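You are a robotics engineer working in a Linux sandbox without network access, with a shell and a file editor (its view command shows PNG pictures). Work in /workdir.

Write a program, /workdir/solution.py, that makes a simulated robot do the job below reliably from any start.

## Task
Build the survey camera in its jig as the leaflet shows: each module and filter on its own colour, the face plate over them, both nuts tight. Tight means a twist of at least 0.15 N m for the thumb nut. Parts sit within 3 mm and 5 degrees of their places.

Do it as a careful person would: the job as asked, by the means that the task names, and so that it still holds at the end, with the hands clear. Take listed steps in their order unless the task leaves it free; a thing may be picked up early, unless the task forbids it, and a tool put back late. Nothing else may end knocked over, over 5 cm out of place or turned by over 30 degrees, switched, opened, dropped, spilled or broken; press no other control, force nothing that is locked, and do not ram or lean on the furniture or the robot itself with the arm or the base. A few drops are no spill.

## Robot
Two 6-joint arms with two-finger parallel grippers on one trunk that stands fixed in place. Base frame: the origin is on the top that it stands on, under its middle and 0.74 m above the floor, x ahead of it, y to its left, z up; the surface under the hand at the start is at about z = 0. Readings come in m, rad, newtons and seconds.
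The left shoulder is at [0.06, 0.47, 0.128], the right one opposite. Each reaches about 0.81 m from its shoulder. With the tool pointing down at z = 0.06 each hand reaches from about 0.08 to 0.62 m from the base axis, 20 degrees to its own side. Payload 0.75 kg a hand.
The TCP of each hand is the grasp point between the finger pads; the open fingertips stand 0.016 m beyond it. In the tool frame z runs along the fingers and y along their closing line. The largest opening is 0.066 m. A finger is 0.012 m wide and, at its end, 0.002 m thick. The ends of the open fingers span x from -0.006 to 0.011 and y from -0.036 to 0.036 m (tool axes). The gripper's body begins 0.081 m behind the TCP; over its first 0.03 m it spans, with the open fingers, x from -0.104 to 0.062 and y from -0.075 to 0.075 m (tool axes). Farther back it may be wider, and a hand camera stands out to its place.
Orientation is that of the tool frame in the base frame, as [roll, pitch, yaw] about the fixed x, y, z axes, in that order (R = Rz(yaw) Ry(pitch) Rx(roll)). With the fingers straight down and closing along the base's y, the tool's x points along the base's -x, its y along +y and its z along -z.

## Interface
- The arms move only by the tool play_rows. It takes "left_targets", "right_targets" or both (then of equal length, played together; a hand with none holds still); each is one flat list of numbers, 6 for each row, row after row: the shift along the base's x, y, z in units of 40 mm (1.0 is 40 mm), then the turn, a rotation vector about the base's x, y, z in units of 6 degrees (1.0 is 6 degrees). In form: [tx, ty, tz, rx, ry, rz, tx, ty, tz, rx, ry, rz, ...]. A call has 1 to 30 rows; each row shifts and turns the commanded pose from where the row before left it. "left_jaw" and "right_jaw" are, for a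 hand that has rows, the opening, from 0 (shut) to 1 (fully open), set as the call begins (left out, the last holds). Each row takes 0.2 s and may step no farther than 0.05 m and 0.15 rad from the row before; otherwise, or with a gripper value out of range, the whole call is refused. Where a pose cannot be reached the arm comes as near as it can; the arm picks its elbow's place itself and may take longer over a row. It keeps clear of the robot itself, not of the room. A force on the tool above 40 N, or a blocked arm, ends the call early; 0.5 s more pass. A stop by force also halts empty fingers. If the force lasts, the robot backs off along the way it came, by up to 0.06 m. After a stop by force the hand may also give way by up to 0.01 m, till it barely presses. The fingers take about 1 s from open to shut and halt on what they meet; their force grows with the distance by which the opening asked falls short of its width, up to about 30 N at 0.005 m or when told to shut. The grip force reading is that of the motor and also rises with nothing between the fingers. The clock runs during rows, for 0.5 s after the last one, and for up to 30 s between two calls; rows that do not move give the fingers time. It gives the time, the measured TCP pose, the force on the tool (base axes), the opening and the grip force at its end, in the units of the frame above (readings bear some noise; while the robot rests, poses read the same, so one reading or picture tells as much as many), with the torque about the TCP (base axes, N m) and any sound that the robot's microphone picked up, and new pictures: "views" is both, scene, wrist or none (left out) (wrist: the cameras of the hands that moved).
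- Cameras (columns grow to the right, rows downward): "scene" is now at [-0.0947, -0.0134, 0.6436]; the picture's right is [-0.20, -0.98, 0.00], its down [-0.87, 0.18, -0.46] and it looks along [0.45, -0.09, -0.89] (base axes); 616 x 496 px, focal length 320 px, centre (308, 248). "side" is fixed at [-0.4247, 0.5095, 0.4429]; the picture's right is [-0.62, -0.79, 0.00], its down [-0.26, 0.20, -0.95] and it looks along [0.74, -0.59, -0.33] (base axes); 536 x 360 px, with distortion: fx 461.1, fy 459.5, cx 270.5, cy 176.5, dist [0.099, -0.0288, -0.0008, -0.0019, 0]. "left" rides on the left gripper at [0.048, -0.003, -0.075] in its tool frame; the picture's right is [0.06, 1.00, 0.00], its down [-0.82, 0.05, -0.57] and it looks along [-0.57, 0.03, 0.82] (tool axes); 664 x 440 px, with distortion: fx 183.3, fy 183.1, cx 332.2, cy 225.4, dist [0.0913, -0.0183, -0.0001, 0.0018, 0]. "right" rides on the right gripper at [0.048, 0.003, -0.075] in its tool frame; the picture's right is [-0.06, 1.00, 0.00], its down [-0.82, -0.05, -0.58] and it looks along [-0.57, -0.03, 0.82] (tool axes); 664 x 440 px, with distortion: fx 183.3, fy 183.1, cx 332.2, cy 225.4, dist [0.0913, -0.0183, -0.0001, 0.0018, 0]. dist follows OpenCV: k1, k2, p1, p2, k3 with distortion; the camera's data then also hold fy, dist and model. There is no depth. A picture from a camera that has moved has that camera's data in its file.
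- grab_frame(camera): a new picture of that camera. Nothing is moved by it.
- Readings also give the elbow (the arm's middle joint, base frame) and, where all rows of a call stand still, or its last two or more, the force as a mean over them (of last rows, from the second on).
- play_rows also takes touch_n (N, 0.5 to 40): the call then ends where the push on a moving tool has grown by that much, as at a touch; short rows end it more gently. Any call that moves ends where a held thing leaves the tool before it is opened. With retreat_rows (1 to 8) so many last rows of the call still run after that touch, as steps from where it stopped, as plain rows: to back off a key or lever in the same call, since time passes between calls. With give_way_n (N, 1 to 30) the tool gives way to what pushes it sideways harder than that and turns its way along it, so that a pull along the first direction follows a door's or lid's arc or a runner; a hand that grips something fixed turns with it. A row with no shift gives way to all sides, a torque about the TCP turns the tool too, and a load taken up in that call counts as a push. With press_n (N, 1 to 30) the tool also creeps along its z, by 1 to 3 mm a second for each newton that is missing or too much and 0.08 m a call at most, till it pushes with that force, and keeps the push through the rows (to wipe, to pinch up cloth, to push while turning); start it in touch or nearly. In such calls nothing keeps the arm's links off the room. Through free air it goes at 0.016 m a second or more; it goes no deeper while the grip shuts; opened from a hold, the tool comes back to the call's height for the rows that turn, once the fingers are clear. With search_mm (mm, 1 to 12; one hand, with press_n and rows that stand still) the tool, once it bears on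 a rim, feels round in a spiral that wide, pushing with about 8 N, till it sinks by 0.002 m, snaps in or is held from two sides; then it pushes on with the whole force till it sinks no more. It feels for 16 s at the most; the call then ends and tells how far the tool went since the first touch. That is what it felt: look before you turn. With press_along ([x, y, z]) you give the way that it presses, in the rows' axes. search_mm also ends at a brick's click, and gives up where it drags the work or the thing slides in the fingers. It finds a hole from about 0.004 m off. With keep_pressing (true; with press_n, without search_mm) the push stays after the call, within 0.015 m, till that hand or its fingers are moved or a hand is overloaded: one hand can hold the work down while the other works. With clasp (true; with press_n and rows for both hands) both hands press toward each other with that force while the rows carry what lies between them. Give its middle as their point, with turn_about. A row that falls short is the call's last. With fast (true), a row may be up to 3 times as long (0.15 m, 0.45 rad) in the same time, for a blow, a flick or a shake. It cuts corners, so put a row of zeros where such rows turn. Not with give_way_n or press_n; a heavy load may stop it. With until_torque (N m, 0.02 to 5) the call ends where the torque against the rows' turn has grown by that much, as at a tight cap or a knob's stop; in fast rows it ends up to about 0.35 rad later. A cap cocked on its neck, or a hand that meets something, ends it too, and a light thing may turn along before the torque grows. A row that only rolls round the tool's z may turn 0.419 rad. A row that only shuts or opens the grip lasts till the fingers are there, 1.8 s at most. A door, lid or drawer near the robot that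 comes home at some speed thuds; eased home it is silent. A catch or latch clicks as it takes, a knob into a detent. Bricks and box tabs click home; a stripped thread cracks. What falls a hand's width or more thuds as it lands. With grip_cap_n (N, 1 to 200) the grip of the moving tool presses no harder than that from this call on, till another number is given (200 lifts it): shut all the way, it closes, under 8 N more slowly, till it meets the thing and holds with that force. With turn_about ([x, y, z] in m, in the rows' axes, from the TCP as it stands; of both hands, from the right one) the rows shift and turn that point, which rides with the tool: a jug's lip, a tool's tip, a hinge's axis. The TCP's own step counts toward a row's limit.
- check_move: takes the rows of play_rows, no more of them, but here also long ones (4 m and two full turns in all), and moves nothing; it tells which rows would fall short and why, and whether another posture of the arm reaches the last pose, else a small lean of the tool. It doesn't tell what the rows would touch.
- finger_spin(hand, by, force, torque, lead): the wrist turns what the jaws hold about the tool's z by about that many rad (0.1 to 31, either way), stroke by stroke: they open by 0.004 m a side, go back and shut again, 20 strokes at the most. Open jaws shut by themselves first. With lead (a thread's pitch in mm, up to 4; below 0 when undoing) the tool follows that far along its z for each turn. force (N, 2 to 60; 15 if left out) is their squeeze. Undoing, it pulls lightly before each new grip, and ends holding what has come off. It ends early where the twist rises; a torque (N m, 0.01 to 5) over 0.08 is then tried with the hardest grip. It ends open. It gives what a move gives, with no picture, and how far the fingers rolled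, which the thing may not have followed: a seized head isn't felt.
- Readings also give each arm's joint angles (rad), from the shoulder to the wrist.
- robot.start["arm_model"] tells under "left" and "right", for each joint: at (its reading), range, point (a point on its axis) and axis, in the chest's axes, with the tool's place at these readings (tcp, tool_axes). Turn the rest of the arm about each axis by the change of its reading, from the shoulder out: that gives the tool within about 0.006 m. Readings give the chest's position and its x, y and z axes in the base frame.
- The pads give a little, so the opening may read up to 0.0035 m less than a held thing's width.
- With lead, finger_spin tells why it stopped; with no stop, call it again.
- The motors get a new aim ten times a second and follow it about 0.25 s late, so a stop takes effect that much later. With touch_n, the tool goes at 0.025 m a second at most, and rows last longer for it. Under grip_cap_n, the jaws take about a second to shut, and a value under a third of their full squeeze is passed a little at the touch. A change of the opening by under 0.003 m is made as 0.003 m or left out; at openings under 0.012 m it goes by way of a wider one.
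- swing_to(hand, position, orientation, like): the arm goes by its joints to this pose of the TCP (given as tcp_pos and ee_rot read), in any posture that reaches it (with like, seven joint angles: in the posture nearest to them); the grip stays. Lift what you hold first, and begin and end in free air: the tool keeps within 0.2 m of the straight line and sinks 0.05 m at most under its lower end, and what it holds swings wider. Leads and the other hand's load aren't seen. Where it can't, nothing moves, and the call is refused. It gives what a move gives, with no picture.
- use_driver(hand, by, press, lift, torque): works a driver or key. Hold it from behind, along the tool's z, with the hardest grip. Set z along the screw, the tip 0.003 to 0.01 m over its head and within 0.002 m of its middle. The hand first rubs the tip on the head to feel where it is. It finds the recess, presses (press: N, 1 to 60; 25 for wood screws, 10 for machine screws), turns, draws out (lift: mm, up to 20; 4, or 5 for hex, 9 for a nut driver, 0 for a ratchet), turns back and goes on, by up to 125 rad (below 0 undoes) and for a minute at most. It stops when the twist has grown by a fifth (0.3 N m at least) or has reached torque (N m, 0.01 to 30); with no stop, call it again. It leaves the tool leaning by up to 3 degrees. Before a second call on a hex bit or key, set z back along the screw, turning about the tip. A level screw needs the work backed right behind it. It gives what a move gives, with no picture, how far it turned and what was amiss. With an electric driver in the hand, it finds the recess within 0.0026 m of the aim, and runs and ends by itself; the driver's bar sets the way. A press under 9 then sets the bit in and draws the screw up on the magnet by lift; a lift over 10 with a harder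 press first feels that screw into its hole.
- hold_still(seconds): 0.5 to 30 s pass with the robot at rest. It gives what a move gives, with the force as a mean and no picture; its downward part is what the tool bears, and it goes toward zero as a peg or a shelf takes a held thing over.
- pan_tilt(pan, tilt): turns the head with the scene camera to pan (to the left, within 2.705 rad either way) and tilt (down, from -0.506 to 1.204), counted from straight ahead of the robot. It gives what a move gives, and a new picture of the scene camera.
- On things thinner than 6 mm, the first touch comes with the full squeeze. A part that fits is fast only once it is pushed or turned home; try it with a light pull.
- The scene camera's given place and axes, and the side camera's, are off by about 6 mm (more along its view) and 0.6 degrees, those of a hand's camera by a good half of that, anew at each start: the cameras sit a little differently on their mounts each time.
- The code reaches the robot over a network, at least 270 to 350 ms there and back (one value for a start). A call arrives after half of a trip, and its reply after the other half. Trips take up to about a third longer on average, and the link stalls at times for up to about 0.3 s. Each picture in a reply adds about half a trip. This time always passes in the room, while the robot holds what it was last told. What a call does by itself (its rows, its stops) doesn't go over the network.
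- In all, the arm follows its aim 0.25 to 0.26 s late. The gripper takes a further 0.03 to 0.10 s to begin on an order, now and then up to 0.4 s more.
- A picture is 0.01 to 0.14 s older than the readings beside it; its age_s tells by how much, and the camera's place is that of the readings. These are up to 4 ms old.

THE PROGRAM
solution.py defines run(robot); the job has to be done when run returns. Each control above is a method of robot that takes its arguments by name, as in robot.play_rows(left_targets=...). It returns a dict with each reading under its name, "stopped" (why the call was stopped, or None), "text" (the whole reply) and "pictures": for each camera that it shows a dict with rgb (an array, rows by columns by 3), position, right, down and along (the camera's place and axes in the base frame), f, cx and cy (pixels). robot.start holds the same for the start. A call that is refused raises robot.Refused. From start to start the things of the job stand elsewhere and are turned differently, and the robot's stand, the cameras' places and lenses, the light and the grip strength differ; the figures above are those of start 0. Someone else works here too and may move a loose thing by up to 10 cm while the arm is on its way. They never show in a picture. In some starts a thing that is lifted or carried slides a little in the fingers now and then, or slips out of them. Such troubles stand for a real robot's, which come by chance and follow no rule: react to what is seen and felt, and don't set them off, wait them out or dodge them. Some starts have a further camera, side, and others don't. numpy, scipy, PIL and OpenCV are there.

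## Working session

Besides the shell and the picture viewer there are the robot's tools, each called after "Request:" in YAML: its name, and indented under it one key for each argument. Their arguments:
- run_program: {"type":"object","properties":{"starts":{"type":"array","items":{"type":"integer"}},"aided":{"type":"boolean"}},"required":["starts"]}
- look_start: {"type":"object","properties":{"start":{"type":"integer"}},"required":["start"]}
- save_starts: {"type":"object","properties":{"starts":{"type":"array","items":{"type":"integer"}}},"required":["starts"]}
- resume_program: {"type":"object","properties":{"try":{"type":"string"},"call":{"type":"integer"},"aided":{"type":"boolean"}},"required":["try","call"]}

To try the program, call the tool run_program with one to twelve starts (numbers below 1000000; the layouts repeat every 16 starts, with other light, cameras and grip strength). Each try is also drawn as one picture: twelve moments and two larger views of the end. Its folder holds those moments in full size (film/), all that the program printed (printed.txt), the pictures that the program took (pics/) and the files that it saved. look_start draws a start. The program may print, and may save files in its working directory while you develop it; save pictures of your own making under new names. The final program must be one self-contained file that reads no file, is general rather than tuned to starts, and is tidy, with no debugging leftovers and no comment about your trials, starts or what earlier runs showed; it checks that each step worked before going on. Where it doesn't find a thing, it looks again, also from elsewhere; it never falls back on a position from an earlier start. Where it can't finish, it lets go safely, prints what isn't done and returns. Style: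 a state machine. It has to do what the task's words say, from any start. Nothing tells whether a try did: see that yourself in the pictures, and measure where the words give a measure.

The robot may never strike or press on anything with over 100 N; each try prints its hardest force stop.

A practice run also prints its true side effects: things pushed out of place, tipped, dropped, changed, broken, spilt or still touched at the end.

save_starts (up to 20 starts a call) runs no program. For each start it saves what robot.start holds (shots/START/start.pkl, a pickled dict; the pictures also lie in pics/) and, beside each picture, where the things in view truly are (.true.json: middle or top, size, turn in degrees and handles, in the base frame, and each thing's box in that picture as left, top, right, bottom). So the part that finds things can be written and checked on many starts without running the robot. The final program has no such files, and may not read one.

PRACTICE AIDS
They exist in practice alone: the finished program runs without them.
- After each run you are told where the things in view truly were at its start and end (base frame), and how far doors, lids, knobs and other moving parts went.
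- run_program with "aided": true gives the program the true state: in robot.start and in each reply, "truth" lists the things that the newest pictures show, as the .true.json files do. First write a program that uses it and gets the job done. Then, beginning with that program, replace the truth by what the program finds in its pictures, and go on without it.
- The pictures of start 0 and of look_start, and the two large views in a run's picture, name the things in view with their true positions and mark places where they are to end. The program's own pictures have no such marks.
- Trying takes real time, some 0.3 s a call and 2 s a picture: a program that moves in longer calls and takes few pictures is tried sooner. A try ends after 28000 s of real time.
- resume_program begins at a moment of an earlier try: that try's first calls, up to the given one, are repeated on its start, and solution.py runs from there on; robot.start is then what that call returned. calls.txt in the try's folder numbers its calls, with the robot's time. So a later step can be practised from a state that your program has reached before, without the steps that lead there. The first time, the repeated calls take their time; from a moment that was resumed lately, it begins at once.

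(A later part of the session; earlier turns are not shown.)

```bash
cd /workdir && cat src/f_arm.py
```

```text
# ----------------------------------------------------------------------------- the arms

JOINTS = [0, 1, 3, 4, 5, 6]          # the readings list a seventh, fixed joint
DOWN = np.diag([-1.0, 1.0, -1.0])
OPENING = 66 * MM
TIP = np.array([3.6, 0, 16]) * MM    # middle of the fingertips' end in the tool frame
PLAY = np.array([2, 18, 4, 1.5, 2.2, 2]) * 1e-3      # half of each joint's friction band, rad
WOUND = 2.85                         # a stroke of the wrist goes from this roll to its opposite
ENCODER = 0.5e-3                     # noise of a joint reading, rad
# Expected size of an arm's errors: joint zeros, sag per metre of lever, its stand, its camera's mount.
ERROR_SIZES = np.r_[[0.04] * 6, [0.025] * 6, [0.012, 0.012, 0.004, 0.005, 0.005, 0.01], [0.004] * 3, [0.007] * 3]


class Halted(Exception):
    """A move could not be made, or ended early."""


def twist_map(lever):
    """Carries a twist about one point over to a point that lies lever away from it."""
    matrix = np.eye(6)
    matrix[:3, 3:] = np.cross(np.eye(3), lever).T
    return matrix


def finger_edges(view, opening):
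    """The outline of the two fingertips, in the tool frame, as the hand's camera sees it."""
    points, normals = [], []
    for side in (-1, 1):
        front = np.array([8.65 * MM, side * opening / 2, TIP[2]])
        back = np.array([-1.45 * MM, side * opening / 2, TIP[2]])
        outer, inner = np.array([0.19, side * 0.485, -1]), np.array([-0.354, side * 0.099, -1])
        lines = ((0.8 * front + 0.2 * back, 0.2 * front + 0.8 * back, -side),
                 (front + side * MM * Y + outer * 3 * MM, front + side * MM * Y + outer * 22 * MM, side),
                 (back + inner * 2 * MM, back + inner * 25 * MM, -side))
        for a, b, sign in lines:
            along = unit(view.pixel(b) - view.pixel(a))
            points.append(np.linspace(a, b, 14))
            normals.append(np.tile(sign * np.array([along[1], -along[0]]), (14, 1)))
    count = 14 * len(points)
    return Edges(np.vstack(points), np.vstack(normals), np.full(count, "black"), np.full(count, ""))


class Chain:
    """The joints of one arm, and its errors as far as they are known."""

    def __init__(self, start, side):
        model = start["arm_model"][side]
        chest = Pose(start["chest position"], square_up(np.array(start["chest axes"]).T))
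        self.rest = np.array(model["at"])[JOINTS]
        self.limits = np.array(model["range"])[JOINTS]
        self.points = chest @ np.array(model["point"])[JOINTS]
        self.axes = unit(np.array(model["axis"])[JOINTS] @ chest.R.T)
        self.tool = chest @ Pose(model["tcp"], square_up(np.array(model["tool_axes"]).T))
        self.shoulder = self.points[1]
        self.errors = np.zeros(len(ERROR_SIZES))

    def nominal(self, q):
        """Tool pose and Jacobian as the robot itself reckons them."""
        link, points, axes = Pose(), [], []
        for point, axis, angle in zip(self.points, self.axes, q - self.rest):
            points.append(link @ point)
            axes.append(link.R @ axis)
            R = turn(axis * angle)
            link = link @ Pose(point - R @ point, R)
        tool = link @ self.tool
        return tool, np.vstack([np.cross(axes, tool.p - np.array(points)).T, np.array(axes).T])

    def actual(self, q):
        """Tool pose and Jacobian with the errors taken in."""
        lever = -self.nominal(q)[1][2]
        tool, jacobian = self.nominal(q + self.errors[:6] + self.errors[6:12] * lever)
        stand = Pose(self.shoulder).nudged(self.errors[12:18]) @ Pose(-self.shoulder)
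        return stand @ tool, jacobian

    @staticmethod
    def solve(forward, target, q):
        """Joint angles that bring forward to target, or None."""
        q = np.array(q, float)
        for _ in range(30):
            tool, jacobian = forward(q)
            miss = tool.twist_to(target)
            if np.abs(miss).max() < 2e-5:
                return q
            change = np.linalg.solve(jacobian.T @ jacobian + 1e-6 * np.eye(6), jacobian.T @ miss)
            q += change * min(1.0, 0.5 / np.abs(change).max())
        return None

    def reach(self, target):
        """Joint angles, elbow up and well inside their ranges, for a true tool pose; or None."""
        wrist = target.p - 0.2 * target.R[:, 2] - self.shoulder
        share = np.linalg.norm(wrist) / 0.606
        if not 0.27 < share < 0.99:
            return None
        heading = np.arctan2(wrist[1], wrist[0])
        bend = 2 * np.arccos(share)
        rise = np.arctan2(wrist[2], np.hypot(*wrist[:2]))
        q = np.array([heading * np.sign(self.axes[0, 2]), 1.37 - rise - bend / 2, bend + 0.2, 0, 1.3, 0])
        guess, jacobian = self.actual(q)
        q[5] = wrap(guess.yaw - target.yaw) * -np.sign(jacobian[5, 5])
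        q = self.solve(self.actual, target, q)
        if q is None:
            return None
        q[5] = wrap(q[5])
        return q if self.allows(q, 0.12) else None

    def allows(self, q, margin):
        inside = np.all(q > self.limits[:, 0] + margin) and np.all(q < self.limits[:, 1] - margin)
        return inside and q[2] > 0.36 + margin and q[4] > 0.18 + margin and abs(q[3]) < 1.42 - margin

    def glide(self, q, target):
        """Joint path along a straight line to target, rolling the way that the wrist allows; or None."""
        end = self.reach(target)
        if end is None:
            return None
        start, jacobian = self.actual(q)
        spin = np.sign(jacobian[5, [0, 5]]) @ (end - q)[[0, 5]]
        rest = turn_of(turn(-Z * spin) @ target.R @ start.R.T)
        spin += rest[2]
        rest = turn_of(turn(-Z * spin) @ target.R @ start.R.T)
        count = int(max(np.linalg.norm(target.p - start.p) / 0.03, (abs(spin) + np.linalg.norm(rest)) / 0.115)) + 1
        path = []
        for share in np.arange(1, count + 1) / count:
            pose = Pose(start.p + (target.p - start.p) * share, turn(Z * spin * share) @ turn(rest * share) @ start.R)
            last, q = q, self.solve(self.actual, pose, q)
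            if q is None or not self.allows(q, 0.02) or np.abs(q - last).max() > 0.5:
                return None
            path.append(q)
        return path


class Friction:
    """How far each joint trails its command: a steady sag, plus or minus the play of its friction."""

    def __init__(self):
        self.state = np.c_[np.zeros(6), PLAY]
        self.spread = np.array([np.diag([8e-3, 0.3 * play]) ** 2 for play in PLAY])

    def lag(self, way):
        return self.state[:, 0] + way * self.state[:, 1]

    def learn(self, way, went, lag):
        self.spread[:, 0, 0] += min(6e-3, 0.3e-3 + 0.02 * np.linalg.norm(went[:5])) ** 2
        self.spread[:, 1, 1] += (0.03 * PLAY) ** 2
        surprise = lag - self.lag(way)
        for j in np.flatnonzero((way * went > 1.5e-3) | (way * surprise > 0)):
            slope = np.array([1, way[j]])
            noise = min(5e-3, 1e-3 + 0.015 * abs(went[j]))
            gain = self.spread[j] @ slope / (slope @ self.spread[j] @ slope + noise ** 2)
            self.state[j] += gain * surprise[j]
            self.spread[j] -= np.outer(gain, slope @ self.spread[j])
        self.state = np.c_[np.clip(self.state[:, 0], -0.06, 0.06), np.clip(self.state[:, 1], 0.2 * PLAY, 2.5 * PLAY)]


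class Arm:
    """One arm: its readings, its camera, and moves that allow for the friction of its joints."""

    def __init__(self, robot, side):
        self.robot, self.side = robot, side
        self.chain = Chain(robot.start, side)
        self.read(robot.start)
        self.aim = self.q.copy()                 # the joints' command
        self.friction = Friction()
        self.sense = np.sign(self.chain.nominal(self.q)[1][5, 5])      # the wrists mirror each other
        given = View(robot.start["pictures"].get(side) or robot.grab_frame(camera=side)["pictures"][side])
        self.given_mount = self.chain.nominal(self.q)[0].inv @ given.pose
        self.sightings = []                      # (joints, camera pose, information) from the housing
        self.finger_fit = None

    # readings and calibration

    def read(self, reply):
        self.reply = reply
        q = np.array(reply[self.side + "_joint angles"])[JOINTS]
        told = Pose(reply[self.side + "_tcp_pos"], Rotation.from_euler("xyz", reply[self.side + "_ee_rot"]).as_matrix())
        tool, jacobian = self.chain.nominal(q)
        weight = np.array([3.0] * 3 + [1.0] * 3)
        scaled = jacobian * weight[:, None]
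        self.q = q + np.linalg.solve(scaled.T @ scaled + 0.3 * np.eye(6), scaled.T @ (weight * tool.twist_to(told)))
        self.width = reply[self.side + "_grip_width"]
        self.twist = reply[self.side + "_torque"][2]

    @property
    def tool(self):
        return self.chain.actual(self.q)[0]

    @property
    def stroke(self):
        """How far the wrist can still turn clockwise."""
        return WOUND + self.sense * self.aim[5]

    @property
    def mount(self):
        return self.given_mount.nudged(self.chain.errors[18:])

    @property
    def fingers(self):
        return finger_shape(self.width), self.tool

    def look(self):
        self.play([self.aim], views="wrist")
        return View(self.reply["pictures"][self.side], self.tool @ self.mount)

    def sight_fingers(self, pictures):
        """Finds where the camera sits on the hand from pictures of the open fingers."""
        view = View(self.reply["pictures"][self.side], self.mount)
        view.rgb = np.median(pictures, 0).astype(np.float32)
        edges = finger_edges(view, self.width)
        start = slide_search(view, edges, Pose(), 10 * MM, stride=MM)[0]
        found = fit(view, edges, start, [0.005] * 3 + [0.01] * 3, prior=Pose(), reaches=(6, 4, 3, 2, 1.5))
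        if found.share > 0.6:
            carry = np.linalg.inv(twist_map(view.pose.p - found.pose.p))
            self.finger_fit = (found.pose.inv @ view.pose, carry.T @ found.information @ carry)
        return found.share > 0.6

    def sight_housing(self, view, found, housing):
        """Takes a fit of the housing as a measurement of the camera's pose."""
        camera = housing @ found.pose.inv @ view.pose
        carry = np.linalg.inv(twist_map(view.pose.p - found.pose.p))
        self.sightings.append((self.q.copy(), camera, carry.T @ found.information @ carry))
        self.calibrate()

    def calibrate(self):
        chain = self.chain
        for _ in range(3):
            normal = np.diag(ERROR_SIZES ** -2.0)
            pull = -normal @ chain.errors
            for q, seen, information in self.sightings:
                tool, jacobian = chain.actual(q)
                camera = tool @ self.mount
                joints = twist_map(camera.p - tool.p) @ jacobian
                slopes = np.hstack([joints, joints * -jacobian[2], twist_map(camera.p - chain.shoulder),
                                    np.kron(np.eye(2), tool.R)])
                scatter = joints @ joints.T * (1.5 * ENCODER) ** 2 + np.diag([0.1 * MM] * 3 + [1e-3] * 3) ** 2
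                weight = information @ np.linalg.inv(np.eye(6) + scatter @ information)
                normal += slopes.T @ weight @ slopes
                pull += slopes.T @ weight @ camera.twist_to(seen)
            if self.finger_fit:
                seen, information = self.finger_fit
                normal[18:, 18:] += information
                pull[18:] += information @ self.mount.twist_to(seen)
            chain.errors = chain.errors + np.linalg.solve(normal, pull)

    # moves

    def play(self, aims, jaw=None, **options):
        """Runs the joints' command through a list of aims, one row each."""
        poses = [self.chain.nominal(q)[0] for q in [self.aim, *aims]]
        scale = np.array([0.04] * 3 + [6 * DEG] * 3)
        rows = [a.twist_to(b) / scale for a, b in zip(poses, poses[1:])]
        if jaw is not None:
            options[self.side + "_jaw"] = float(np.clip(jaw / OPENING, 0, 1))
        for first in range(0, len(rows), 30):
            options[self.side + "_targets"] = np.ravel(rows[first:first + 30]).tolist()
            self.read(self.robot.play_rows(**options))
            if self.reply["stopped"]:
                self.aim = self.q + self.friction.lag(0)
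                raise Halted(self.reply["stopped"])
            self.aim = np.array(aims[first:first + 30][-1])

    def grip(self, jaw):
        self.play([self.aim] * 2, jaw)

    def roll(self, angle, step, **options):
        """Turns the last joint alone, counter-clockwise as seen from above."""
        count = max(1, int(np.ceil(abs(angle) / step - 1e-6)))
        self.play([self.aim + np.eye(6)[5] * self.sense * angle * (k + 1) / count for k in range(count)], **options)

    def unwind(self, step=0.4):
        self.roll(2 * WOUND - self.stroke, step)

    def wind(self, angle, step):
        """Turns what the fingers hold clockwise; True if the twist rose and ended the turn."""
        try:
            self.roll(-angle, step, until_torque=0.1)
        except Halted as stop:
            if "torque" not in str(stop):
                raise
            return True
        return False

    def anchor(self):
        """Makes the robot's command and the aim kept here agree again."""
        pose = self.chain.nominal(self.aim)[0]
        self.read(self.robot.swing_to(hand=self.side, position=pose.p.tolist(), like=np.insert(self.q, 2, 0).tolist(),
                                      orientation=Rotation.from_matrix(pose.R).as_euler("xyz").tolist()))

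    def follow(self, path, jaw=None, learn=True):
        """Leads the joints along a path of wanted readings, each pulled through its friction band."""
        before, aims, last = self.q.copy(), [], self.aim
        way = np.zeros(6)
        for a, b in zip([before, *path], path):
            way = np.where(np.abs(b - a) > 0.4e-3, np.sign(b - a), way)
            goal = b + self.friction.lag(way)
            step = self.chain.nominal(last)[0].twist_to(self.chain.nominal(goal)[0])
            count = int(np.ceil(max(np.linalg.norm(step[:3]) / 0.035, np.linalg.norm(step[3:]) / 0.13, 1e-6)))
            aims += [last + (goal - last) * (k + 1) / count for k in range(count)]
            last = goal
        self.play(aims + [last] * 3 + [path[-1] + self.friction.lag(0)], jaw)
        if np.abs(self.q - path[-1]).max() > 0.07:
            self.aim = self.q + self.friction.lag(0)
            raise Halted("the arm fell short")
        if learn:
            self.friction.learn(way, self.q - before, last - self.q)

    def line(self, target, jaw=None, gently=False):
        """A straight move of the tool to a true pose; a gentle one is slow and may end in touch."""
        start, path, q = self.tool, [], self.q
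        twist = start.twist_to(target)
        count = int(np.ceil(max(np.linalg.norm(twist[:3]) / (0.003 if gently else 0.02), np.linalg.norm(twist[3:]) / 0.12, 1e-6)))
        for k in range(count):
            q = Chain.solve(self.chain.actual, start.nudged(twist * (k + 1) / count), q)
            if q is None:
                raise Halted("out of reach")
            path.append(q)
        self.follow(path, jaw, learn=not gently)

    def press(self, depth):
        """Lowers the tool by the shoulder alone, which pushes straight down on what it meets."""
        step = -np.eye(6)[1] * depth / self.chain.actual(self.q)[1][2, 1]
        self.follow([self.q + step * share for share in np.linspace(0, 1, int(depth / (3 * MM)) + 2)[1:]], learn=False)

    def settle(self, target, tolerance, point=TIP, tries=4):
        """Corrects the tool until a point that rides with it is at its place."""
        for _ in range(tries):
            tool = self.tool
            miss = target @ point - tool @ point
            if max(np.hypot(*miss[:2]), abs(miss[2]) / 2, np.linalg.norm(tool.twist_to(target)[3:]) * 0.04) < tolerance:
                return
            self.line(target)
```

```bash
cd /workdir && cat src/g_bench.py
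```

```text
# ----------------------------------------------------------------------------- what is where, and how to get at it

TRAVEL = 0.108                       # height of the TCP on its way
TILTS = np.array([0, 12, -12, 24, -24, 34]) * DEG
MOST_TILT = 50 * DEG
Stance = namedtuple("Stance", "cost tool")
Plan = namedtuple("Plan", "cost arm tool")


def stance(x, y, z, yaw=0.0, tilt=0.0):
    """A tool pose with the fingers down, tilted away from the camera's side."""
    return Pose((x, y, z), turn(Z * yaw) @ turn(-Y * tilt) @ DOWN)


def upright(tool):
    return stance(*tool.p, tool.yaw - np.pi)


def raised(tool):
    return Pose((*tool.p[:2], TRAVEL), tool.R)


def twins(kind, pose):
    """All poses in which a part looks the same."""
    return [pose @ Pose.flat(0, 0, 0, yaw) for yaw in np.arange(0, 2 * np.pi - 0.01, kind.period)]


def grasps(kind, tilt):
    """Tool poses in the frame of an upright part, apart from its symmetry."""
    for yaw in (0, np.pi / 2) if kind is PLATE else (0,):
        R = stance(0, 0, 0, yaw, tilt).R
        lowest = min((R @ (TIP + X * side * 5 * MM - kind.pad))[2] for side in (-1, 1))
        yield Pose(Z * (kind.tips - lowest) - R @ kind.pad, R)


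def landings(shape, held):
    """Tool poses over a spot at which a held part just touches it: upright, or leaning to spare the tool's tilt."""
    tool = held.inv
    tilt = np.arccos(np.clip(-tool.R[2, 2], -1, 1))
    for kept in np.arange(min(tilt, MOST_TILT), min(tilt, 15 * DEG) - 1e-6, -7 * DEG):
        lean = Pose(R=turn(unit(np.cross(Z, tool.R[:, 2])) * (tilt - kept)))
        yield (lean @ tool).moved(-Z * (lean @ wire(shape, Z, 3 * MM)[0])[:, 2].min())


def odd_grasps(kind, pose):
    """Tool poses, each with its cost, for a part that lies any way up; those from its top's side are cheaper."""
    axis = pose.R[:, 2]
    lines = [turn(axis * yaw) @ pose.R[:, 1] for yaw in np.arange(4) * 90 * DEG]
    if kind.period < 30 * DEG:
        level = unit(np.cross(Z, axis + 1e-6 * X))
        lines = [turn(axis * yaw) @ level for yaw in np.arange(12) * 30 * DEG]
    for line, tilt, lift in itertools.product(lines, np.arange(-48, 49, 8) * DEG, np.arange(0, 10, 3) * MM):
        fingers = turn(line * tilt) @ unit(line * line[2] - Z)
        R = np.c_[np.cross(line, fingers), line, fingers]
        left_over = max(0, np.arccos(np.clip(-fingers @ axis, -1, 1)) - MOST_TILT + 5 * DEG)
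        if abs(line[2]) < 0.7 and left_over < 115 * DEG:
            cost = left_over / (6 * DEG) + abs(tilt) / (16 * DEG) + lift / (3 * MM) + 6 * abs(line[2])
            yield Stance(cost, Pose(pose @ (Z * kind.waist) + Z * lift - R @ PAD, R))


class Part:
    """A part of the camera. Its pose is None while it is lost, and rough until a hand's camera has seen it."""

    def __init__(self, kind, paint):
        self.kind, self.paint, self.shape = kind, paint, kind.shape(paint)
        self.pose, self.rough = None, True
        self.place = None                        # pose in the housing's frame, once it is built in

    def __str__(self):
        return f"{self.paint} {self.kind.name}"


class Bench:
    """The things on the table, and the ways in which the arms can work among them."""

    def __init__(self, arms):
        self.arms = arms
        self.parts = [Part(kind, colour) for kind in (MODULE, FILTER) for colour in COLOURS]
        self.parts += [Part(PLATE, "black"), Part(NUT, "gold"), Part(NUT, "gold")]
        self.home = self.housing = self.frames = self.leaflet = self.bare = None
        self.shunned = []                        # tool poses at which something did not work

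    # the state of the table

    def loose(self, kind=None):
        return [part for part in self.parts if part.place is None and kind in (None, part.kind)]

    def built(self, kind=None):
        return [part for part in self.parts if part.place is not None and kind in (None, part.kind)]

    def work(self, but=None):
        """The housing and what is built into it, as (shape, pose)."""
        inside = [(part.shape, self.housing @ part.place) for part in self.built() if part is not but]
        return [(housing_shape(self.frames), self.housing), *inside]

    def fixtures(self):
        tall = [(MAST, Pose())] + [(ARM_BASE, Pose.flat(*arm.chain.shoulder[:2])) for arm in self.arms]
        return tall + ([(LEAFLET, self.leaflet @ Pose(R=turn(Y * LEAFLET_LEAN)))] if self.leaflet else [])

    def around(self, point, but=None, radius=0.2):
        """The low things near a point."""
        things = [(part.shape, part.pose) for part in self.loose() if part.pose and part is not but]
        things += [(JIG, self.home), *self.work(but)]
        return [(shape, pose) for shape, pose in things if np.linalg.norm((pose.p - point)[:2]) < radius]

    def seat(self, part, near=-Y):
        """Where a part belongs, in the housing's frame; for a nut, the tip of the nearest free stud."""
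        if part.kind is MODULE:
            return Pose.flat(*PITCH * np.array(CORNERS[self.frames.index(part.paint)]), SEAT)
        if part.kind is FILTER:
            return Pose(self.module_under(part).place.p + Z * BODY)
        if part.kind is PLATE:
            return Pose.flat(0, 0, POST_TOP, np.pi / 2)
        studs = [Pose.flat(0, side * STUD, STUD_TOP) for side in (-1, 1)]
        free = [stud for stud in studs if all(stud.p[1] * nut.place.p[1] < 0 for nut in self.built(NUT))]
        return min(free, key=lambda stud: np.linalg.norm((self.housing @ stud).p - near))

    def module_under(self, part):
        return next(module for module in self.built(MODULE) if module.paint == part.paint)

    def take_stock(self, survey):
        """Notes the things that a survey shows; parts that are still where they were keep their poses."""
        if self.home is None:
            self.home, self.frames = survey.housing() or (None, None)
            self.housing = self.home
            if self.home is None:
                return
        self.leaflet = self.leaflet or survey.leaflet()
        known = [(JIG + [block("", 0.106, 0.106, 0, RIM + 3 * MM)], self.home), *self.work()]
        spots = np.dstack([GROUND, np.zeros(GROUND.shape[:2])])
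        allowed = within_work(GROUND) & ~footprint(JIG, (self.home.inv @ spots)[..., :2])
        if self.leaflet:
            sheet = [block("", 0.3, LEAFLET_WIDTH + 0.02, 0, 2 * MM, 0.15)]
            known.append((sheet, self.leaflet))
            allowed &= ~footprint(sheet, (self.leaflet.inv @ spots)[..., :2])
        if self.bare is None:
            self.bare = allowed & (survey.from_above(survey.strange, 0, 1) < 0.6)
        for plate in self.loose(PLATE):
            self.match([plate], [survey.plate(allowed)])
            known += [(plate.shape, plate.pose)] if plate.pose else []
        patches = {paint: survey.patches(paint, known) for paint in (*COLOURS, "gold")}
        patches["gold"] = [patch for patch in patches["gold"]
                           if all(np.linalg.norm(patch.place - red.place) > 20 * MM for red in patches["red"])]
        for paint, found in patches.items():
            parts = [part for part in self.loose() if part.paint == paint]
            self.match(parts, [Pose(patch.place) for patch in sorted(found[:len(parts)], key=lambda patch: patch.dark)])

    @staticmethod
    def match(parts, poses):
        poses, strays = [pose for pose in poses if pose], []
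        for part in parts:
            near = [pose for pose in poses if part.pose and np.linalg.norm((pose.p - part.pose.p)[:2]) < 30 * MM]
            if near:
                poses.remove(min(near, key=lambda pose: np.linalg.norm(pose.p - part.pose.p)))
            else:
                strays.append(part)
        for part, pose in zip(sorted(strays, key=lambda part: part.pose is not None), poses):
            part.pose, part.rough = pose, True

    def free_spots(self, kind, near, but):
        """Flat poses on bare table with room for a part and the fingers, the nearest first."""
        size = 0.095 if kind is PLATE else 0.04
        room = ndimage.distance_transform_edt(self.bare) * CELL
        spots = np.array([(*spot, 0.01) for spot in GROUND[::5, ::5][room[::5, ::5] > size]]).reshape(-1, 3)
        tried = []
        for spot in spots[np.argsort(np.linalg.norm(spots[:, :2] - near[:2], axis=1))]:
            if all(np.linalg.norm(spot - other) > 0.04 for other in tried):
                if clearance(spot[None], self.around(spot, but) + self.fixtures()) > size:
                    tried.append(spot)
                    yield Pose.flat(*spot[:2])

    # planning

    def rate(self, arm, tool, opening, low):
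        """The cost of coming down to a tool pose; infinite where it is out of reach or has no room."""
        postures = [arm.chain.reach(tool)]
        postures.append(None if postures[0] is None else arm.chain.reach(raised(tool)))
        if postures[1] is None:
            return np.inf
        fingers, body = hand_points(opening)
        tall = min(clearance(pose @ np.vstack([fingers, body]), self.fixtures()) for pose in (tool, raised(tool)))
        room = min(tall - 6 * MM, clearance(tool @ fingers, low), clearance(tool @ body, [*low, (TABLE, Pose())]) - 6 * MM)
        if room < 2 * MM:
            return np.inf
        cramped = max(0, 1 - room / (16 * MM)) * 4
        stretched = sum(max(0, 0.95 - q[2]) + max(0, 0.7 - q[4]) + max(0, abs(q[3]) - 0.5) for q in postures) * 2
        wound = max(0, abs(postures[0][5]) - 2.5) * 2
        shunned = sum(np.linalg.norm(tool.p - other.p) < 0.04 and abs(wrap(tool.yaw - other.yaw)) < 40 * DEG for other in self.shunned)
        return cramped + stretched + wound + 0.1 * abs(postures[0][5] - arm.q[5]) + 2 * shunned

    def best_stance(self, arm, part, pose, grasp, in_work=False):
        """The best way for an arm to hold a part at a pose, be it on the table or in the work."""
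        low = [] if in_work else self.around(pose.p, part)
        best = Stance(np.inf, None)
        spans = {other: np.linalg.norm(pose.p - other.chain.shoulder) for other in self.arms}
        if in_work and part.kind is NUT and spans[arm] > min(spans.values()) + 0.03:
            return best                          # a stretched arm is too unsteady to start a thread
        for twin in twins(part.kind, pose)[::1 + (part.kind.period < 30 * DEG)]:
            tool = twin @ grasp
            cost = self.rate(arm, tool, part.kind.opening, low)
            if in_work:
                cost += 0.3 * unit((tool.p - self.housing.p)[:2]) @ tool.R[:2, 0]
            if cost < best.cost:
                best = Stance(cost, tool)
        return best

    def cheapest(self, part, pose, goals, in_work, current):
        """The best arm and grasp that take a part from a pose to one of some goals."""
        best = Plan(np.inf, None, None)
        for tilt in TILTS[:1] if part.kind is NUT and in_work else TILTS:
            for arm in sorted(self.arms, key=lambda arm: arm is not current):
                for grasp in grasps(part.kind, tilt):
                    cost = abs(tilt) / (12 * DEG) + 0.5 * (tilt < 0) + 0.7 * (arm is not current)
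                    if cost < best.cost:
                        pick = self.best_stance(arm, part, pose, grasp)
                        cost += pick.cost
                    if cost < best.cost:
                        cost += min((self.best_stance(arm, part, goal, grasp, in_work).cost for goal in goals), default=np.inf)
                    if cost < best.cost:
                        best = Plan(cost, arm, pick.tool)
        return best

    def way_stations(self, part, near, count):
        """Free spots on the table from which a part can go straight to its seat."""
        seat = [self.housing @ self.seat(part)]
        spots = itertools.islice(self.free_spots(part.kind, near, part), 30)
        return itertools.islice((spot for spot in spots if self.cheapest(part, spot, seat, True, None).cost < 4), count)

    def plan(self, part, current):
        """How to pick a part up: for its seat, or else for a spot from which the other arm takes it on."""
        direct = self.cheapest(part, part.pose, [self.housing @ self.seat(part)], True, current)
        if direct.cost < 6:
            return direct
        relay = self.cheapest(part, part.pose, list(self.way_stations(part, self.housing.p * (0.6, 0, 0), 4)), False, current)
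        return relay if relay.cost + 4 < direct.cost else direct

    def rescue(self, part):
        """How to pick up a part that has fallen over, or on top of something."""
        low, best = self.around(part.pose.p, part) + [(TABLE, Pose((0, 0, -MM)))], Plan(np.inf, None, None)
        for grasp in sorted(odd_grasps(part.kind, part.pose), key=lambda grasp: grasp.cost):
            for arm in self.arms:
                if grasp.cost < best.cost:
                    cost = grasp.cost + self.rate(arm, grasp.tool, part.kind.opening, low)
                    best = Plan(cost, arm, grasp.tool) if cost < best.cost else best
        return best

    def outlooks(self, arm, place):
        """Tool poses from which a hand's camera sees a place from three sides."""
        away = place - arm.chain.shoulder
        yaws = np.arctan2(away[1], away[0]) + np.array([115, 0, -115, 60, -60, 180]) * DEG
        tools = [stance(*(place - turn(Z * yaw) @ X * 0.05)[:2], max(TRAVEL, place[2] + 0.08), yaw) for yaw in yaws]
        return [tool for tool in tools if self.rate(arm, tool, OPENING, []) < np.inf][:3]

    def vantages(self, arm):
        """Tool poses from which a hand's camera sees the housing from several sides."""
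        away = unit((self.home.p - arm.chain.shoulder) * (1, 1, 0))
        side = np.sign(arm.chain.shoulder[1])
        for swing, tilt in ((-95, 0), (-25, 0), (10, 22), (50, 0), (105, 0)):
            yaw = np.arctan2(away[1], away[0]) + side * swing * DEG
            ahead = turn(Z * yaw) @ X * (0.025 if tilt == 0 else -0.02)
            tools = (stance(*(self.home.p + ahead - away * back)[:2], TRAVEL, yaw, tilt * DEG) for back in np.arange(0, 0.2, 0.02))
            yield from itertools.islice((tool for tool in tools if self.rate(arm, tool, OPENING, []) < 1.5), 1)

    def route(self, arm, target, load):
        """A joint path to a tool pose that keeps the hand and its load off the tall things; or None."""
        points = np.vstack([*hand_points(OPENING), load])
        start, fixtures = arm.tool, self.fixtures()
        wanted = min(25 * MM, *(clearance(pose @ points, fixtures) - 3 * MM for pose in (start, target)))
        side = np.sign(arm.chain.shoulder[1])
        hubs = [np.array([x, side * y, TRAVEL]) for x, y in ((0.26, 0.2), (0.26, 0.08), (0.3, 0.35), (0.18, 0.2))]
        hubs.sort(key=lambda hub: np.linalg.norm(hub - start.p) + np.linalg.norm(hub - target.p))
        choices = [[]] + [[Pose(hub, R) for R in turns] for turns in ([start.R, target.R], [start.R], [target.R]) for hub in hubs]
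        best = (0, None)
        for stops in choices:
            path = [arm.q]
            for stop in [*stops, target]:
                leg = path and arm.chain.glide(path[-1], stop)
                path = leg and path + leg
            room = min(clearance(arm.chain.actual(q)[0] @ points, fixtures) for q in path) if path else -1
            if room > best[0]:
                best = (room, path[1:])
            if path and room >= wanted:
                return path[1:]
        return best[1]
```

```bash
cd /workdir && sed -n 1,290p src/h_job.py
```

```text
# ----------------------------------------------------------------------------- the job

PRESS = 6 * MM                       # a command this far below the stud's tip gives some 2 N
FIRST_TURN = 1.6                     # rad
QUICK_TURN = 34                      # so much turning cannot yet bring a nut to its seat
MOST_TURN = 70
LEAD = 0.8 * MM / (2 * np.pi)        # of the thread, per rad
SEATED_TWIST = 0.11                  # readings in N m; they include the friction of the wrist
ASKED_TWIST = 0.15
ENOUGH_TWIST = 0.18                  # if three pulls reach it, each from a new hold
FULL_TWIST = 0.28
PULL_STEP = 0.025                    # rad
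MOST_VISITS = 12                     # of one state for one part
GAZES = ((0, 1.1), (0.35, 1.15), (-0.35, 1.15), (0, 0.9))
LOOKOUTS = ((0.26, 0.05), (0.36, 0.25), (0.12, 0.2), (0.36, 0.5))
CLOSE = (5, 4, 3, 2, 1.5, 1.5)       # pixels searched across each edge, round by round
FIRM_HOLD = (MM, 0.6 * MM, 1.2 * MM, 0.012, 0.02, 0.015)     # how far a held part may shift and turn, in the tool's axes
LOOSE_HOLD = (4 * MM, MM, 5 * MM, 0.02, 0.1, 0.02)


def along(pose, spread):
    """The covariance of a spread that is given in the axes of a pose."""
    root = np.kron(np.eye(2), pose.R) * spread
    return root @ root.T


def trusted(found, count=15):
    return found.share > 0.55 and found.count >= count


class Job:
    """The state machine. Each state is a method that does one step, checks it and returns the next state."""

    def __init__(self, robot):
        self.robot = robot
        self.arms = [Arm(robot, side) for side in ("left", "right")]
        self.bench = Bench(self.arms)
        self.arm = self.arms[0]                  # the arm at work; the other one is parked
        self.part = None                         # the part being built in
        self.held = None                         # its pose in the tool frame while it is held
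        self.taken = None                        # the same as it was when it was taken, or last slid
        self.goal = None                         # its seat in the housing's frame, turned to suit the hand
        self.turned = 0.0                        # how far the nut has been turned on its stud
        self.pulls = []                          # the twists reached on it since it met its seat
        self.misses = 0                          # searches since the part was last seen
        self.visits = Counter()
        self.trouble = ""

    def run(self, state):
        while state:
            self.visits[state] += 1
            if self.visits[state] > MOST_VISITS * (2 if state in (self.regrip, self.screw) else 1):
                self.trouble = f"'{state.__name__}' was tried too often"
                state = self.give_up
            try:
                state = state()
            except (Halted, self.robot.Refused) as stop:
                self.trouble = str(stop)
                state = self.recover

    # moves

    def rise(self):
        if self.arm.tool.p[2] < TRAVEL - 10 * MM:
            self.arm.line(raised(self.arm.tool))

    def travel(self, target, jaw=None):
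        self.rise()
        load = self.held @ wire(self.part.shape, Z, 0.02)[0] if self.held else np.zeros((0, 3))
        path = self.bench.route(self.arm, target, load)
        if path is None:
            raise Halted("no free way for the hand")
        self.arm.follow(path, jaw)

    def park(self):
        rest = stance(0.3, self.arm.chain.shoulder[1], 0.22)
        if np.linalg.norm(self.arm.tool.p - rest.p) > 0.05:
            self.travel(rest)

    def use(self, arm):
        if arm is not self.arm:
            self.park()
            self.arm = arm

    def take(self, tool, pose):
        """Goes down to a tool pose, grips the part that lies at pose and lifts it; False if the jaws did not close on it."""
        arm, kind = self.arm, self.part.kind
        arm.line(tool.moved(Z * 5 * MM))
        arm.line(tool)
        arm.settle(tool, MM, tries=2)
        if np.linalg.norm(arm.tool.p - tool.p) < 3.5 * MM:
            arm.grip(0)
        if not kind.width - 3 * MM < arm.width < kind.width + 10 * MM:
            self.bench.shunned.append(tool)
            arm.grip(kind.opening)
            return False
        held = arm.tool.inv @ pose
        self.held = self.taken = held.moved(-Y * (held @ (Z * kind.waist))[1])
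        self.rise()
        return True

    def over(self, height):
        """The tool pose that holds the part at a height above its seat."""
        return (self.bench.housing @ self.goal).moved(Z * height) @ self.held.inv

    def align(self, height):
        """Brings the held part to a height above its seat by eye; False if the hold is no longer good."""
        for _ in range(3):
            self.arm.line(self.over(height))
            self.arm.settle(self.over(height), 0.6 * MM, self.held.p, tries=2)
            if not self.sight_load():
                return False
            if np.hypot(*self.offset().p[:2]) < 1.1 * MM:
                break
        return True

    # looking

    def offset(self):
        """The held part's pose, counted from its seat."""
        return (self.bench.housing @ self.goal).inv @ self.arm.tool @ self.held

    def sight_work(self, view, hidden):
        """Updates the housing's pose, from its frames or from the face plate that covers them."""
        bench = self.bench
        plate = next(iter(bench.built(PLATE)), None)
        place = plate.place if plate else Pose()
        shape = plate.shape if plate else bench.work()[0][0]
        others = (bench.work(plate) if plate else bench.work()[1:]) + [self.arm.fingers, *hidden]
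        found = fit(view, shape, bench.housing @ place, [2 * MM] * 3 + [0.004, 0.004, 0.015], others,
                    prior=bench.home @ place, reaches=CLOSE)
        if trusted(found, 60):
            bench.housing = found.pose @ place.inv
        return trusted(found, 60)

    def sight_held(self, view):
        """Updates the part's pose in the hand; False if it is gone or about to go."""
        kind, tool = self.part.kind, self.arm.tool
        if self.arm.width < kind.width / 2:
            return False
        shape, before, others = self.part.shape, tool @ self.held, self.bench.work() + [self.arm.fingers]
        firm = FIRM_HOLD * np.repeat([1, 0.2 if kind is NUT else 1], 3)
        prior = tool @ self.taken if kind is NUT else before      # a nut's outline tells little of its distance
        found = kept = fit(view, shape, before, along(tool, firm), others, prior, reaches=(3, 2, 1.5, 1.5))
        if kept.share < 0.75 or np.linalg.norm(kept.pose.p - before.p) > 2 * MM:
            start = slide_search(view, shape, before, 13 * MM, others, stride=MM, axes=tool.R.T[::2])[0]
            slid = [fit(view, shape, pose, along(tool, LOOSE_HOLD), others, prior, reaches=CLOSE) for pose in (before, start)]
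            found = max([kept, *slid], key=lambda found: (found.share + 0.05 * (found is kept)) * found.count ** 0.5)
        if not trusted(found):
            return False
        self.held = tool.inv @ found.pose
        if found is not kept:
            self.taken = self.held
        pad, tip = self.held.inv @ np.array([kind.pad, TIP])
        return tip[2] < kind.top - 3 * MM and np.hypot(*pad[:2]) < (3 * MM if kind is NUT else kind.width / 4 + 2 * MM)

    def sight_load(self):
        """Looks at the held part and the work under it."""
        view = self.arm.look()
        good = self.sight_held(view)
        self.sight_work(view, [(self.part.shape, self.arm.tool @ self.held)])
        return good

    def sight_loose(self, view, part, radius):
        """The fit of a part near where it is thought to lie, and how well it shows; or None and 0."""
        yaws = {MODULE: np.arange(-40, 41, 10), PLATE: (-4, 0, 4)}.get(part.kind, (0,)) if radius > 20 * MM else (0,)
        others = [self.arm.fingers, *self.bench.work()]
        start, score = slide_search(view, part.shape, part.pose, radius, others, np.array(yaws) * DEG)
        found = fit(view, part.shape, start, [0.01, 0.01, 0.0007, 0.01, 0.01, 0.15], others,
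                    prior=Pose(start.p * (1, 1, 0), start.R), reaches=CLOSE)
        if score < 0.2 or found.share < 0.6 or not trusted(found):
            return None, 0
        return Pose.flat(*found.pose.p, found.pose.yaw), score * found.share

    def surveys_from_head(self):
        self.park()
        for pan, tilt in GAZES:
            yield Survey(View(self.robot.pan_tilt(pan=pan, tilt=tilt)["pictures"]["scene"]))

    def surveys_from_hands(self):
        for arm in self.arms:
            self.use(arm)
            for x, y in LOOKOUTS:
                self.travel(stance(x, y * np.sign(arm.chain.shoulder[1]), 0.17), OPENING)
                yield Survey(arm.look(), [arm.fingers])

    def views_of_seat(self):
        """Views of the part's seat, with the housing's pose updated: from where the hand is, then from other sides."""
        arm, bench = self.arm, self.bench
        for swing in (0, 60, -120, 150, -60):
            if swing:
                tool = stance(*(bench.housing @ self.goal.p)[:2], TRAVEL, arm.tool.yaw - np.pi + swing * DEG)
                if bench.rate(arm, tool, OPENING, []) == np.inf:
                    continue
                self.travel(tool)
            view = arm.look()
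            self.sight_work(view, [(self.part.shape, bench.housing @ self.goal)])
            yield view

    def sight_nut(self):
        """The nut's pose counted from the tip of its stud, or None if it is not there."""
        for view in self.views_of_seat():
            stud = self.bench.housing @ self.goal
            guess = stud.moved(-Z * min(MM + LEAD * self.turned, 6 * MM))
            found = fit(view, self.part.shape, guess, [2 * MM, 2 * MM, MM] + [0.003] * 3,
                        self.bench.work() + [self.arm.fingers], reaches=CLOSE)
            if trusted(found):
                return stud.inv @ found.pose
        return None

    # states: getting ready

    def begin(self):
        """Takes both arms out of the head camera's view."""
        for self.arm in self.arms:
            self.arm.anchor()
            self.arm.line(stance(0.3, self.arm.chain.shoulder[1], 0.22), OPENING)
        return self.survey

    def survey(self):
        """Finds the housing, the leaflet and the parts with the head camera."""
        for survey in self.surveys_from_head():
            self.bench.take_stock(survey)
            if self.bench.leaflet and all(part.pose for part in self.bench.parts):
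                break
        if self.bench.home is None:
            self.trouble = "the housing was not found"
            return self.give_up
        return self.calibrate

    def calibrate(self):
        """Measures the errors of each arm from pictures of the housing and of its own fingers."""
        bench = self.bench
        shape = bench.work()[0][0]
        for arm in self.arms[::-1]:
            self.use(arm)
            pictures = []
            for tool in bench.vantages(arm):
                self.travel(tool, OPENING)
                view = arm.look()
                pictures.append(view.rgb)
                radius, yaws = (21 * MM, (0,)) if arm.sightings else (48 * MM, (-6, -3, 0, 3, 6))
                start = slide_search(view, shape, bench.home, radius, [arm.fingers], np.array(yaws) * DEG, 3 * MM)[0]
                found = fit(view, shape, start, [0.02] * 3 + [0.1] * 3, [arm.fingers], reaches=(7, *CLOSE))
                if found.share > 0.7 and found.count > 150:
                    arm.sight_housing(view, found, bench.home)
            if len(arm.sightings) < 4 or not arm.sight_fingers(pictures):
                return self.calibrate
            arm.calibrate()
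        return self.choose

    # states: fetching a part

    def choose(self):
        """Takes the next part in the leaflet's order: modules, filters, face plate, nuts."""
        self.visits.clear()
        self.bench.shunned, self.turned, self.pulls = [], 0.0, []
        left = self.bench.loose()
        if not left:
            return self.finish
        kind = left[0].kind
        side = 1 if kind is NUT else -np.sign(self.arm.chain.shoulder[1])
        self.part = min(self.bench.loose(kind), key=lambda part: side * part.pose.p[1] if part.pose else np.inf)
        return self.approach

    def approach(self):
        """Takes a hand over the part and finds it, and its neighbours, in that hand's picture."""
        bench, part = self.bench, self.part
        plan = part.pose and bench.plan(part, self.arm)
        if not plan or not plan.arm:
            return self.search if part.rough else self.retrieve
        self.use(plan.arm)
        self.travel(raised(plan.tool), part.kind.opening)
        view = self.arm.look()
        pose, merit = self.sight_loose(view, part, 36 * MM)
        for other in bench.loose():
            if other is not part and other.pose and other.rough and np.linalg.norm(other.pose.p - part.pose.p) < 0.11:
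                other.pose = self.sight_loose(view, other, 24 * MM)[0] or other.pose
        if pose is None:
            bench.shunned.append(plan.tool)
            return self.search
        part.pose, part.rough = pose, False
        return self.grasp

    def grasp(self):
        """Looks at the part from close by, takes it and lifts it."""
        part, kind = self.part, self.part.kind
        plan = self.bench.plan(part, self.arm)
```

```bash
cd /workdir && sed -n 290,560p src/h_job.py
```

```text
        plan = self.bench.plan(part, self.arm)
        if not plan.arm:
            return self.retrieve
        self.use(plan.arm)
        arm, grasp = self.arm, part.pose.inv @ plan.tool
        self.travel(raised(plan.tool), kind.opening)
        arm.line(plan.tool.moved(Z * 42 * MM))
        pose = self.sight_loose(arm.look(), part, 12 * MM)[0]
        if pose is None:
            return self.approach
        part.pose = pose
        return self.carry if self.take(pose @ grasp, pose) else self.approach

    def carry(self):
        """Checks the hold and takes the part over its seat."""
        bench, part = self.bench, self.part
        if not self.sight_held(self.arm.look()):
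            return self.put_down
        best = bench.best_stance(self.arm, part, bench.housing @ bench.seat(part), self.held.inv, True)
        if best.tool is None or (part.kind is NUT and np.arccos(-self.held.R[2, 2]) > 6 * DEG):
            return self.put_down
        self.goal = bench.housing.inv @ best.tool @ self.held
        self.travel(raised(best.tool))
        return self.start_thread if part.kind is NUT else self.seat

    def put_down(self):
        """Sets the part on bare table, for a new hold or for the other arm."""
        arm, bench, part = self.arm, self.bench, self.part
        if arm.width < part.kind.width / 2:
            self.held = None
            return self.search
        spots = [*bench.way_stations(part, arm.tool.p, 1), *bench.way_stations(part, bench.housing.p * (0.6, 0, 0), 6),
                 *itertools.islice(bench.free_spots(part.kind, arm.tool.p, part), 30)]
        stances = (bench.best_stance(arm, part, spot, grasp) for grasp in landings(part.shape, self.held) for spot in spots)
        tool = next((best.tool for best in stances if best.tool), None)
        if tool is None:
            raise Halted("no room to put the part down")
        spot = tool @ self.held
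        self.travel(raised(tool))
        arm.line(spot.moved(Z * 20 * MM) @ self.held.inv)
        self.sight_held(arm.look())
        arm.line(spot.moved(Z * 6 * MM) @ self.held.inv)
        arm.line(spot.moved(-Z * MM) @ self.held.inv, gently=True)
        arm.grip(part.kind.opening)
        self.held, part.pose = None, spot
        self.rise()
        return self.examine if self.visits[self.retrieve] else self.approach

    # states: a part is not where or as it should be

    def search(self):
        """Looks for the part, each time in another way: with the head camera, on the work, from the hands."""
        part, bench = self.part, self.bench
        part.pose, part.rough, way = None, True, self.misses % 3
        self.misses += 1
        if self.misses > 6:
            self.trouble = f"the {part} was not found"
            return self.give_up
        if way == 1:
            part.pose = bench.housing.moved(Z * 0.05)
            return self.examine
        for survey in self.surveys_from_hands() if way else self.surveys_from_head():
            bench.take_stock(survey)
            if part.pose:
                return self.examine
        return self.search

    def examine(self):
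        """Looks from three sides at where the part may be, and finds how it lies."""
        part, bench = self.part, self.bench
        place, surveys = part.pose @ (Z * part.kind.waist), []
        self.use(min(self.arms, key=lambda arm: np.linalg.norm(arm.chain.shoulder - place)))
        for tool in bench.outlooks(self.arm, place):
            self.travel(tool, OPENING)
            surveys.append(Survey(self.arm.look(), [self.arm.fingers]))
        hunt = Hunt(surveys, part.kind, part.paint, bench.around(place, part, 0.3))
        centre = hunt.locate(place, 0.13) if len(surveys) > 1 else None
        if centre is not None and np.linalg.norm(centre - place) > 35 * MM:
            part.pose = Pose(centre - Z * part.kind.waist)
            return self.examine
        pose = None if centre is None else hunt.pose(centre)
        if pose is None:
            return self.search
        self.misses, part.rough = 0, False
        off = (bench.housing @ bench.seat(part, pose.p)).inv @ pose
        if pose.lean < 15 * DEG and np.hypot(*off.p[:2]) < 4 * MM and off.p[2] < 3 * MM and self.visits[self.inspect] < 3:
            self.goal = min(twins(part.kind, bench.seat(part, pose.p)), key=lambda seat: abs(wrap((bench.housing @ seat).yaw - pose.yaw)))
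            self.travel(stance(*pose.p[:2], TRAVEL, self.arm.tool.yaw - np.pi))
            return self.regrip if part.kind is NUT else self.inspect
        self.turned, self.pulls = 0.0, []
        if pose.lean < 15 * DEG and pose.p[2] < 4 * MM:
            part.pose = Pose.flat(*pose.p[:2], 0, pose.yaw)
            return self.approach
        part.pose = pose
        return self.retrieve

    def retrieve(self):
        """Takes a fallen part such that it can be set down upright, or at least on its side."""
        part, kind = self.part, self.part.kind
        plan = self.bench.rescue(part)
        if not plan.arm:
            self.trouble = f"no hand can get at the {part}"
            return self.give_up
        self.use(plan.arm)
        self.travel(raised(plan.tool), kind.opening)
        if not self.take(plan.tool, part.pose):
            return self.examine
        return self.put_down

    # states: building it in

    def seat(self):
        """Lines the part up over its seat, lowers it in and lets go."""
        arm, bench, part, kind = self.arm, self.bench, self.part, self.part.kind
        arm.line(self.over(kind.entry + (27 * MM if kind is FILTER else 12 * MM)))
        view = arm.look()
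        if not self.sight_held(view):
            return self.put_down
        hidden = [(part.shape, arm.tool @ self.held)]
        self.sight_work(view, hidden)
        if kind is FILTER:
            module = bench.module_under(part)
            found = fit(view, module.shape, bench.housing @ module.place, [MM, MM, 0.3 * MM, 0.004, 0.004, 0.03],
                        bench.work(module) + hidden + [arm.fingers])
            if trusted(found):
                module.place.p[:2] = self.goal.p[:2] = (bench.housing.inv @ found.pose.p)[:2]
        if not self.align(kind.entry + 4 * MM):
            return self.put_down
        depth = -2 * MM
        if kind is MODULE:
            depth = max(depth, bench.housing.p[2] + RIM + 2.5 * MM - (self.over(0) @ TIP)[2])
        for push in (0, 2.5 * MM):
            arm.line(self.over(depth - push), gently=True)
            self.sight_load()
            if self.offset().p[2] < kind.sunk and self.offset().lean < 12 * DEG:
                arm.grip(kind.release)
                self.held = None
                self.rise()
                return self.inspect
            if np.hypot(*self.offset().p[:2]) > 1.6 * MM or self.offset().lean > 4 * DEG:
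                break
        return self.seat

    def inspect(self):
        """Checks that the part sits at its seat."""
        bench, part, kind = self.bench, self.part, self.part.kind
        spread, reaches = ([MM] * 3 + [0.02] * 3, (2.5, 1.5, 1.5)) if kind is FILTER else ([2 * MM] * 3 + [0.06] * 3, CLOSE)
        for view in self.views_of_seat():
            seat = bench.housing @ self.goal
            found = fit(view, part.shape, seat, spread, bench.work() + [self.arm.fingers], reaches=reaches)
            off = seat.inv @ found.pose
            if trusted(found) and np.linalg.norm(off.p) < 3 * MM and off.lean < (2 if kind is PLATE else 5) * DEG:
                if kind is PLATE:
                    bench.housing = found.pose @ self.goal.inv
                part.place = self.goal @ Pose.flat(*off.p[:2], 0, off.yaw) if kind is MODULE else self.goal
                return self.choose
        return self.search

    def start_thread(self):
        """Presses the nut on the tip of its stud and gives it a first turn."""
        arm = self.arm
        arm.unwind()
        self.goal = Pose(self.goal.p, self.bench.housing.R.T @ upright(arm.tool).R @ self.held.R)
        arm.line(self.over(14 * MM))
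        if not self.sight_load() or not self.align(4 * MM):
            return self.put_down
        arm.press(max(self.offset().p[2], 0) + PRESS + 1.5 * MM)
        self.sight_load()
        if np.hypot(*self.offset().p[:2]) < 1.5 * MM and self.offset().p[2] < 0.5 * MM:
            self.turned = FIRST_TURN
            arm.wind(FIRST_TURN, 0.1)
            return self.regrip
        arm.line(self.over(14 * MM))
        return self.start_thread

    def regrip(self):
        """Lets go of the nut on its stud and looks at it; unless it is tight, takes it again on the wrist's axis."""
        arm, bench = self.arm, self.bench
        arm.grip(NUT.opening)
        self.held = None
        arm.unwind()
        nut = self.sight_nut()
        if nut is None:
            return self.search
        around = Pose(bench.housing @ self.goal @ (nut.p * (0.5, 0.5, 1)) + Z * (5 * MM + TIP[2]), upright(arm.tool).R)
        if arm.tool.p[2] > around.p[2] + 15 * MM:
            arm.line(raised(around))
            arm.line(around)
            return self.regrip
        tight = max(self.pulls, default=0) > FULL_TWIST or sum(pull > ENOUGH_TWIST for pull in self.pulls) >= 3
        if tight and nut.p[2] < -3.2 * MM:
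            self.part.place = self.goal.moved(Z * nut.p[2])
            self.rise()
            return self.choose
        arm.settle(around, MM, Z * 4 * MM, tries=3)
        arm.grip(0)
        if arm.width < NUT.width - 3 * MM:
            return self.regrip
        if self.turned < 2 * np.pi:
            arm.press(PRESS)
        return self.tighten if self.pulls else self.screw

    def screw(self):
        """Turns the nut as far as the wrist goes; slowly, and feeling for it, where its seat may be near."""
        arm = self.arm
        while arm.stroke > 0.1:
            quick, before = QUICK_TURN - self.turned > 0.6, arm.stroke
            resisted = arm.wind(min(before, QUICK_TURN - self.turned if quick else 0.6), 0.35 if quick else 0.1)
            self.turned += before - arm.stroke
            if resisted or arm.twist > SEATED_TWIST:
                return self.tighten
        if self.turned > MOST_TURN:
            self.trouble = "a nut does not come to its seat"
            return self.give_up
        return self.regrip

    def tighten(self):
        """Pulls on in small steps, till the twist is well over what is asked or the fingers only slip."""
        arm, twists, peaks = self.arm, [0.0, 0.0], [0.0]
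        while arm.stroke > 0 and arm.width > NUT.width - 1.2 * MM and peaks[-1] <= FULL_TWIST:
            arm.roll(-PULL_STEP, PULL_STEP)
            self.turned += PULL_STEP
            twists.append(arm.twist)
            peaks.append(max(peaks[-1], np.mean(twists[-3:])))
            if len(peaks) > 6 and peaks[-1] < SEATED_TWIST and not self.pulls:
                return self.screw
            if len(peaks) > 20 or sum(peak > ASKED_TWIST for peak in peaks) > 10:
                break
        if peaks[-1] > SEATED_TWIST:
            self.pulls.append(peaks[-1])
        return self.regrip

    # states: ending

    def recover(self):
        """Gets clear after a move that ended early."""
        arm = self.arm
        if self.bench.home is None:
            return self.survey
        if self.held and arm.width < self.part.kind.width / 2:
            self.held = None
        if self.turned or not self.held and arm.width > 10 * MM:
            self.held = None
            arm.grip(arm.width + 10 * MM)
        arm.line(Pose((*arm.tool.p[:2], max(TRAVEL, arm.tool.p[2])), arm.tool.R))
        arm.anchor()
        if self.part is None:
            return self.calibrate
        return self.regrip if self.turned else self.carry if self.held else self.search

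    def finish(self):
        self.park()
        print("The survey camera is built and both nuts are tight.")

    def give_up(self):
        """Lets go safely, gets clear and tells what is left."""
        print(f"Stopped: {self.trouble}. Not done:", ", ".join(map(str, self.bench.loose())))
        try:
            if self.held:
                self.put_down()
            self.park()
        except (Halted, self.robot.Refused) as stop:
            print(f"The {self.arm.side} hand could not get clear: {stop}")


def run(robot):
    job = Job(robot)
    job.run(job.begin)
```

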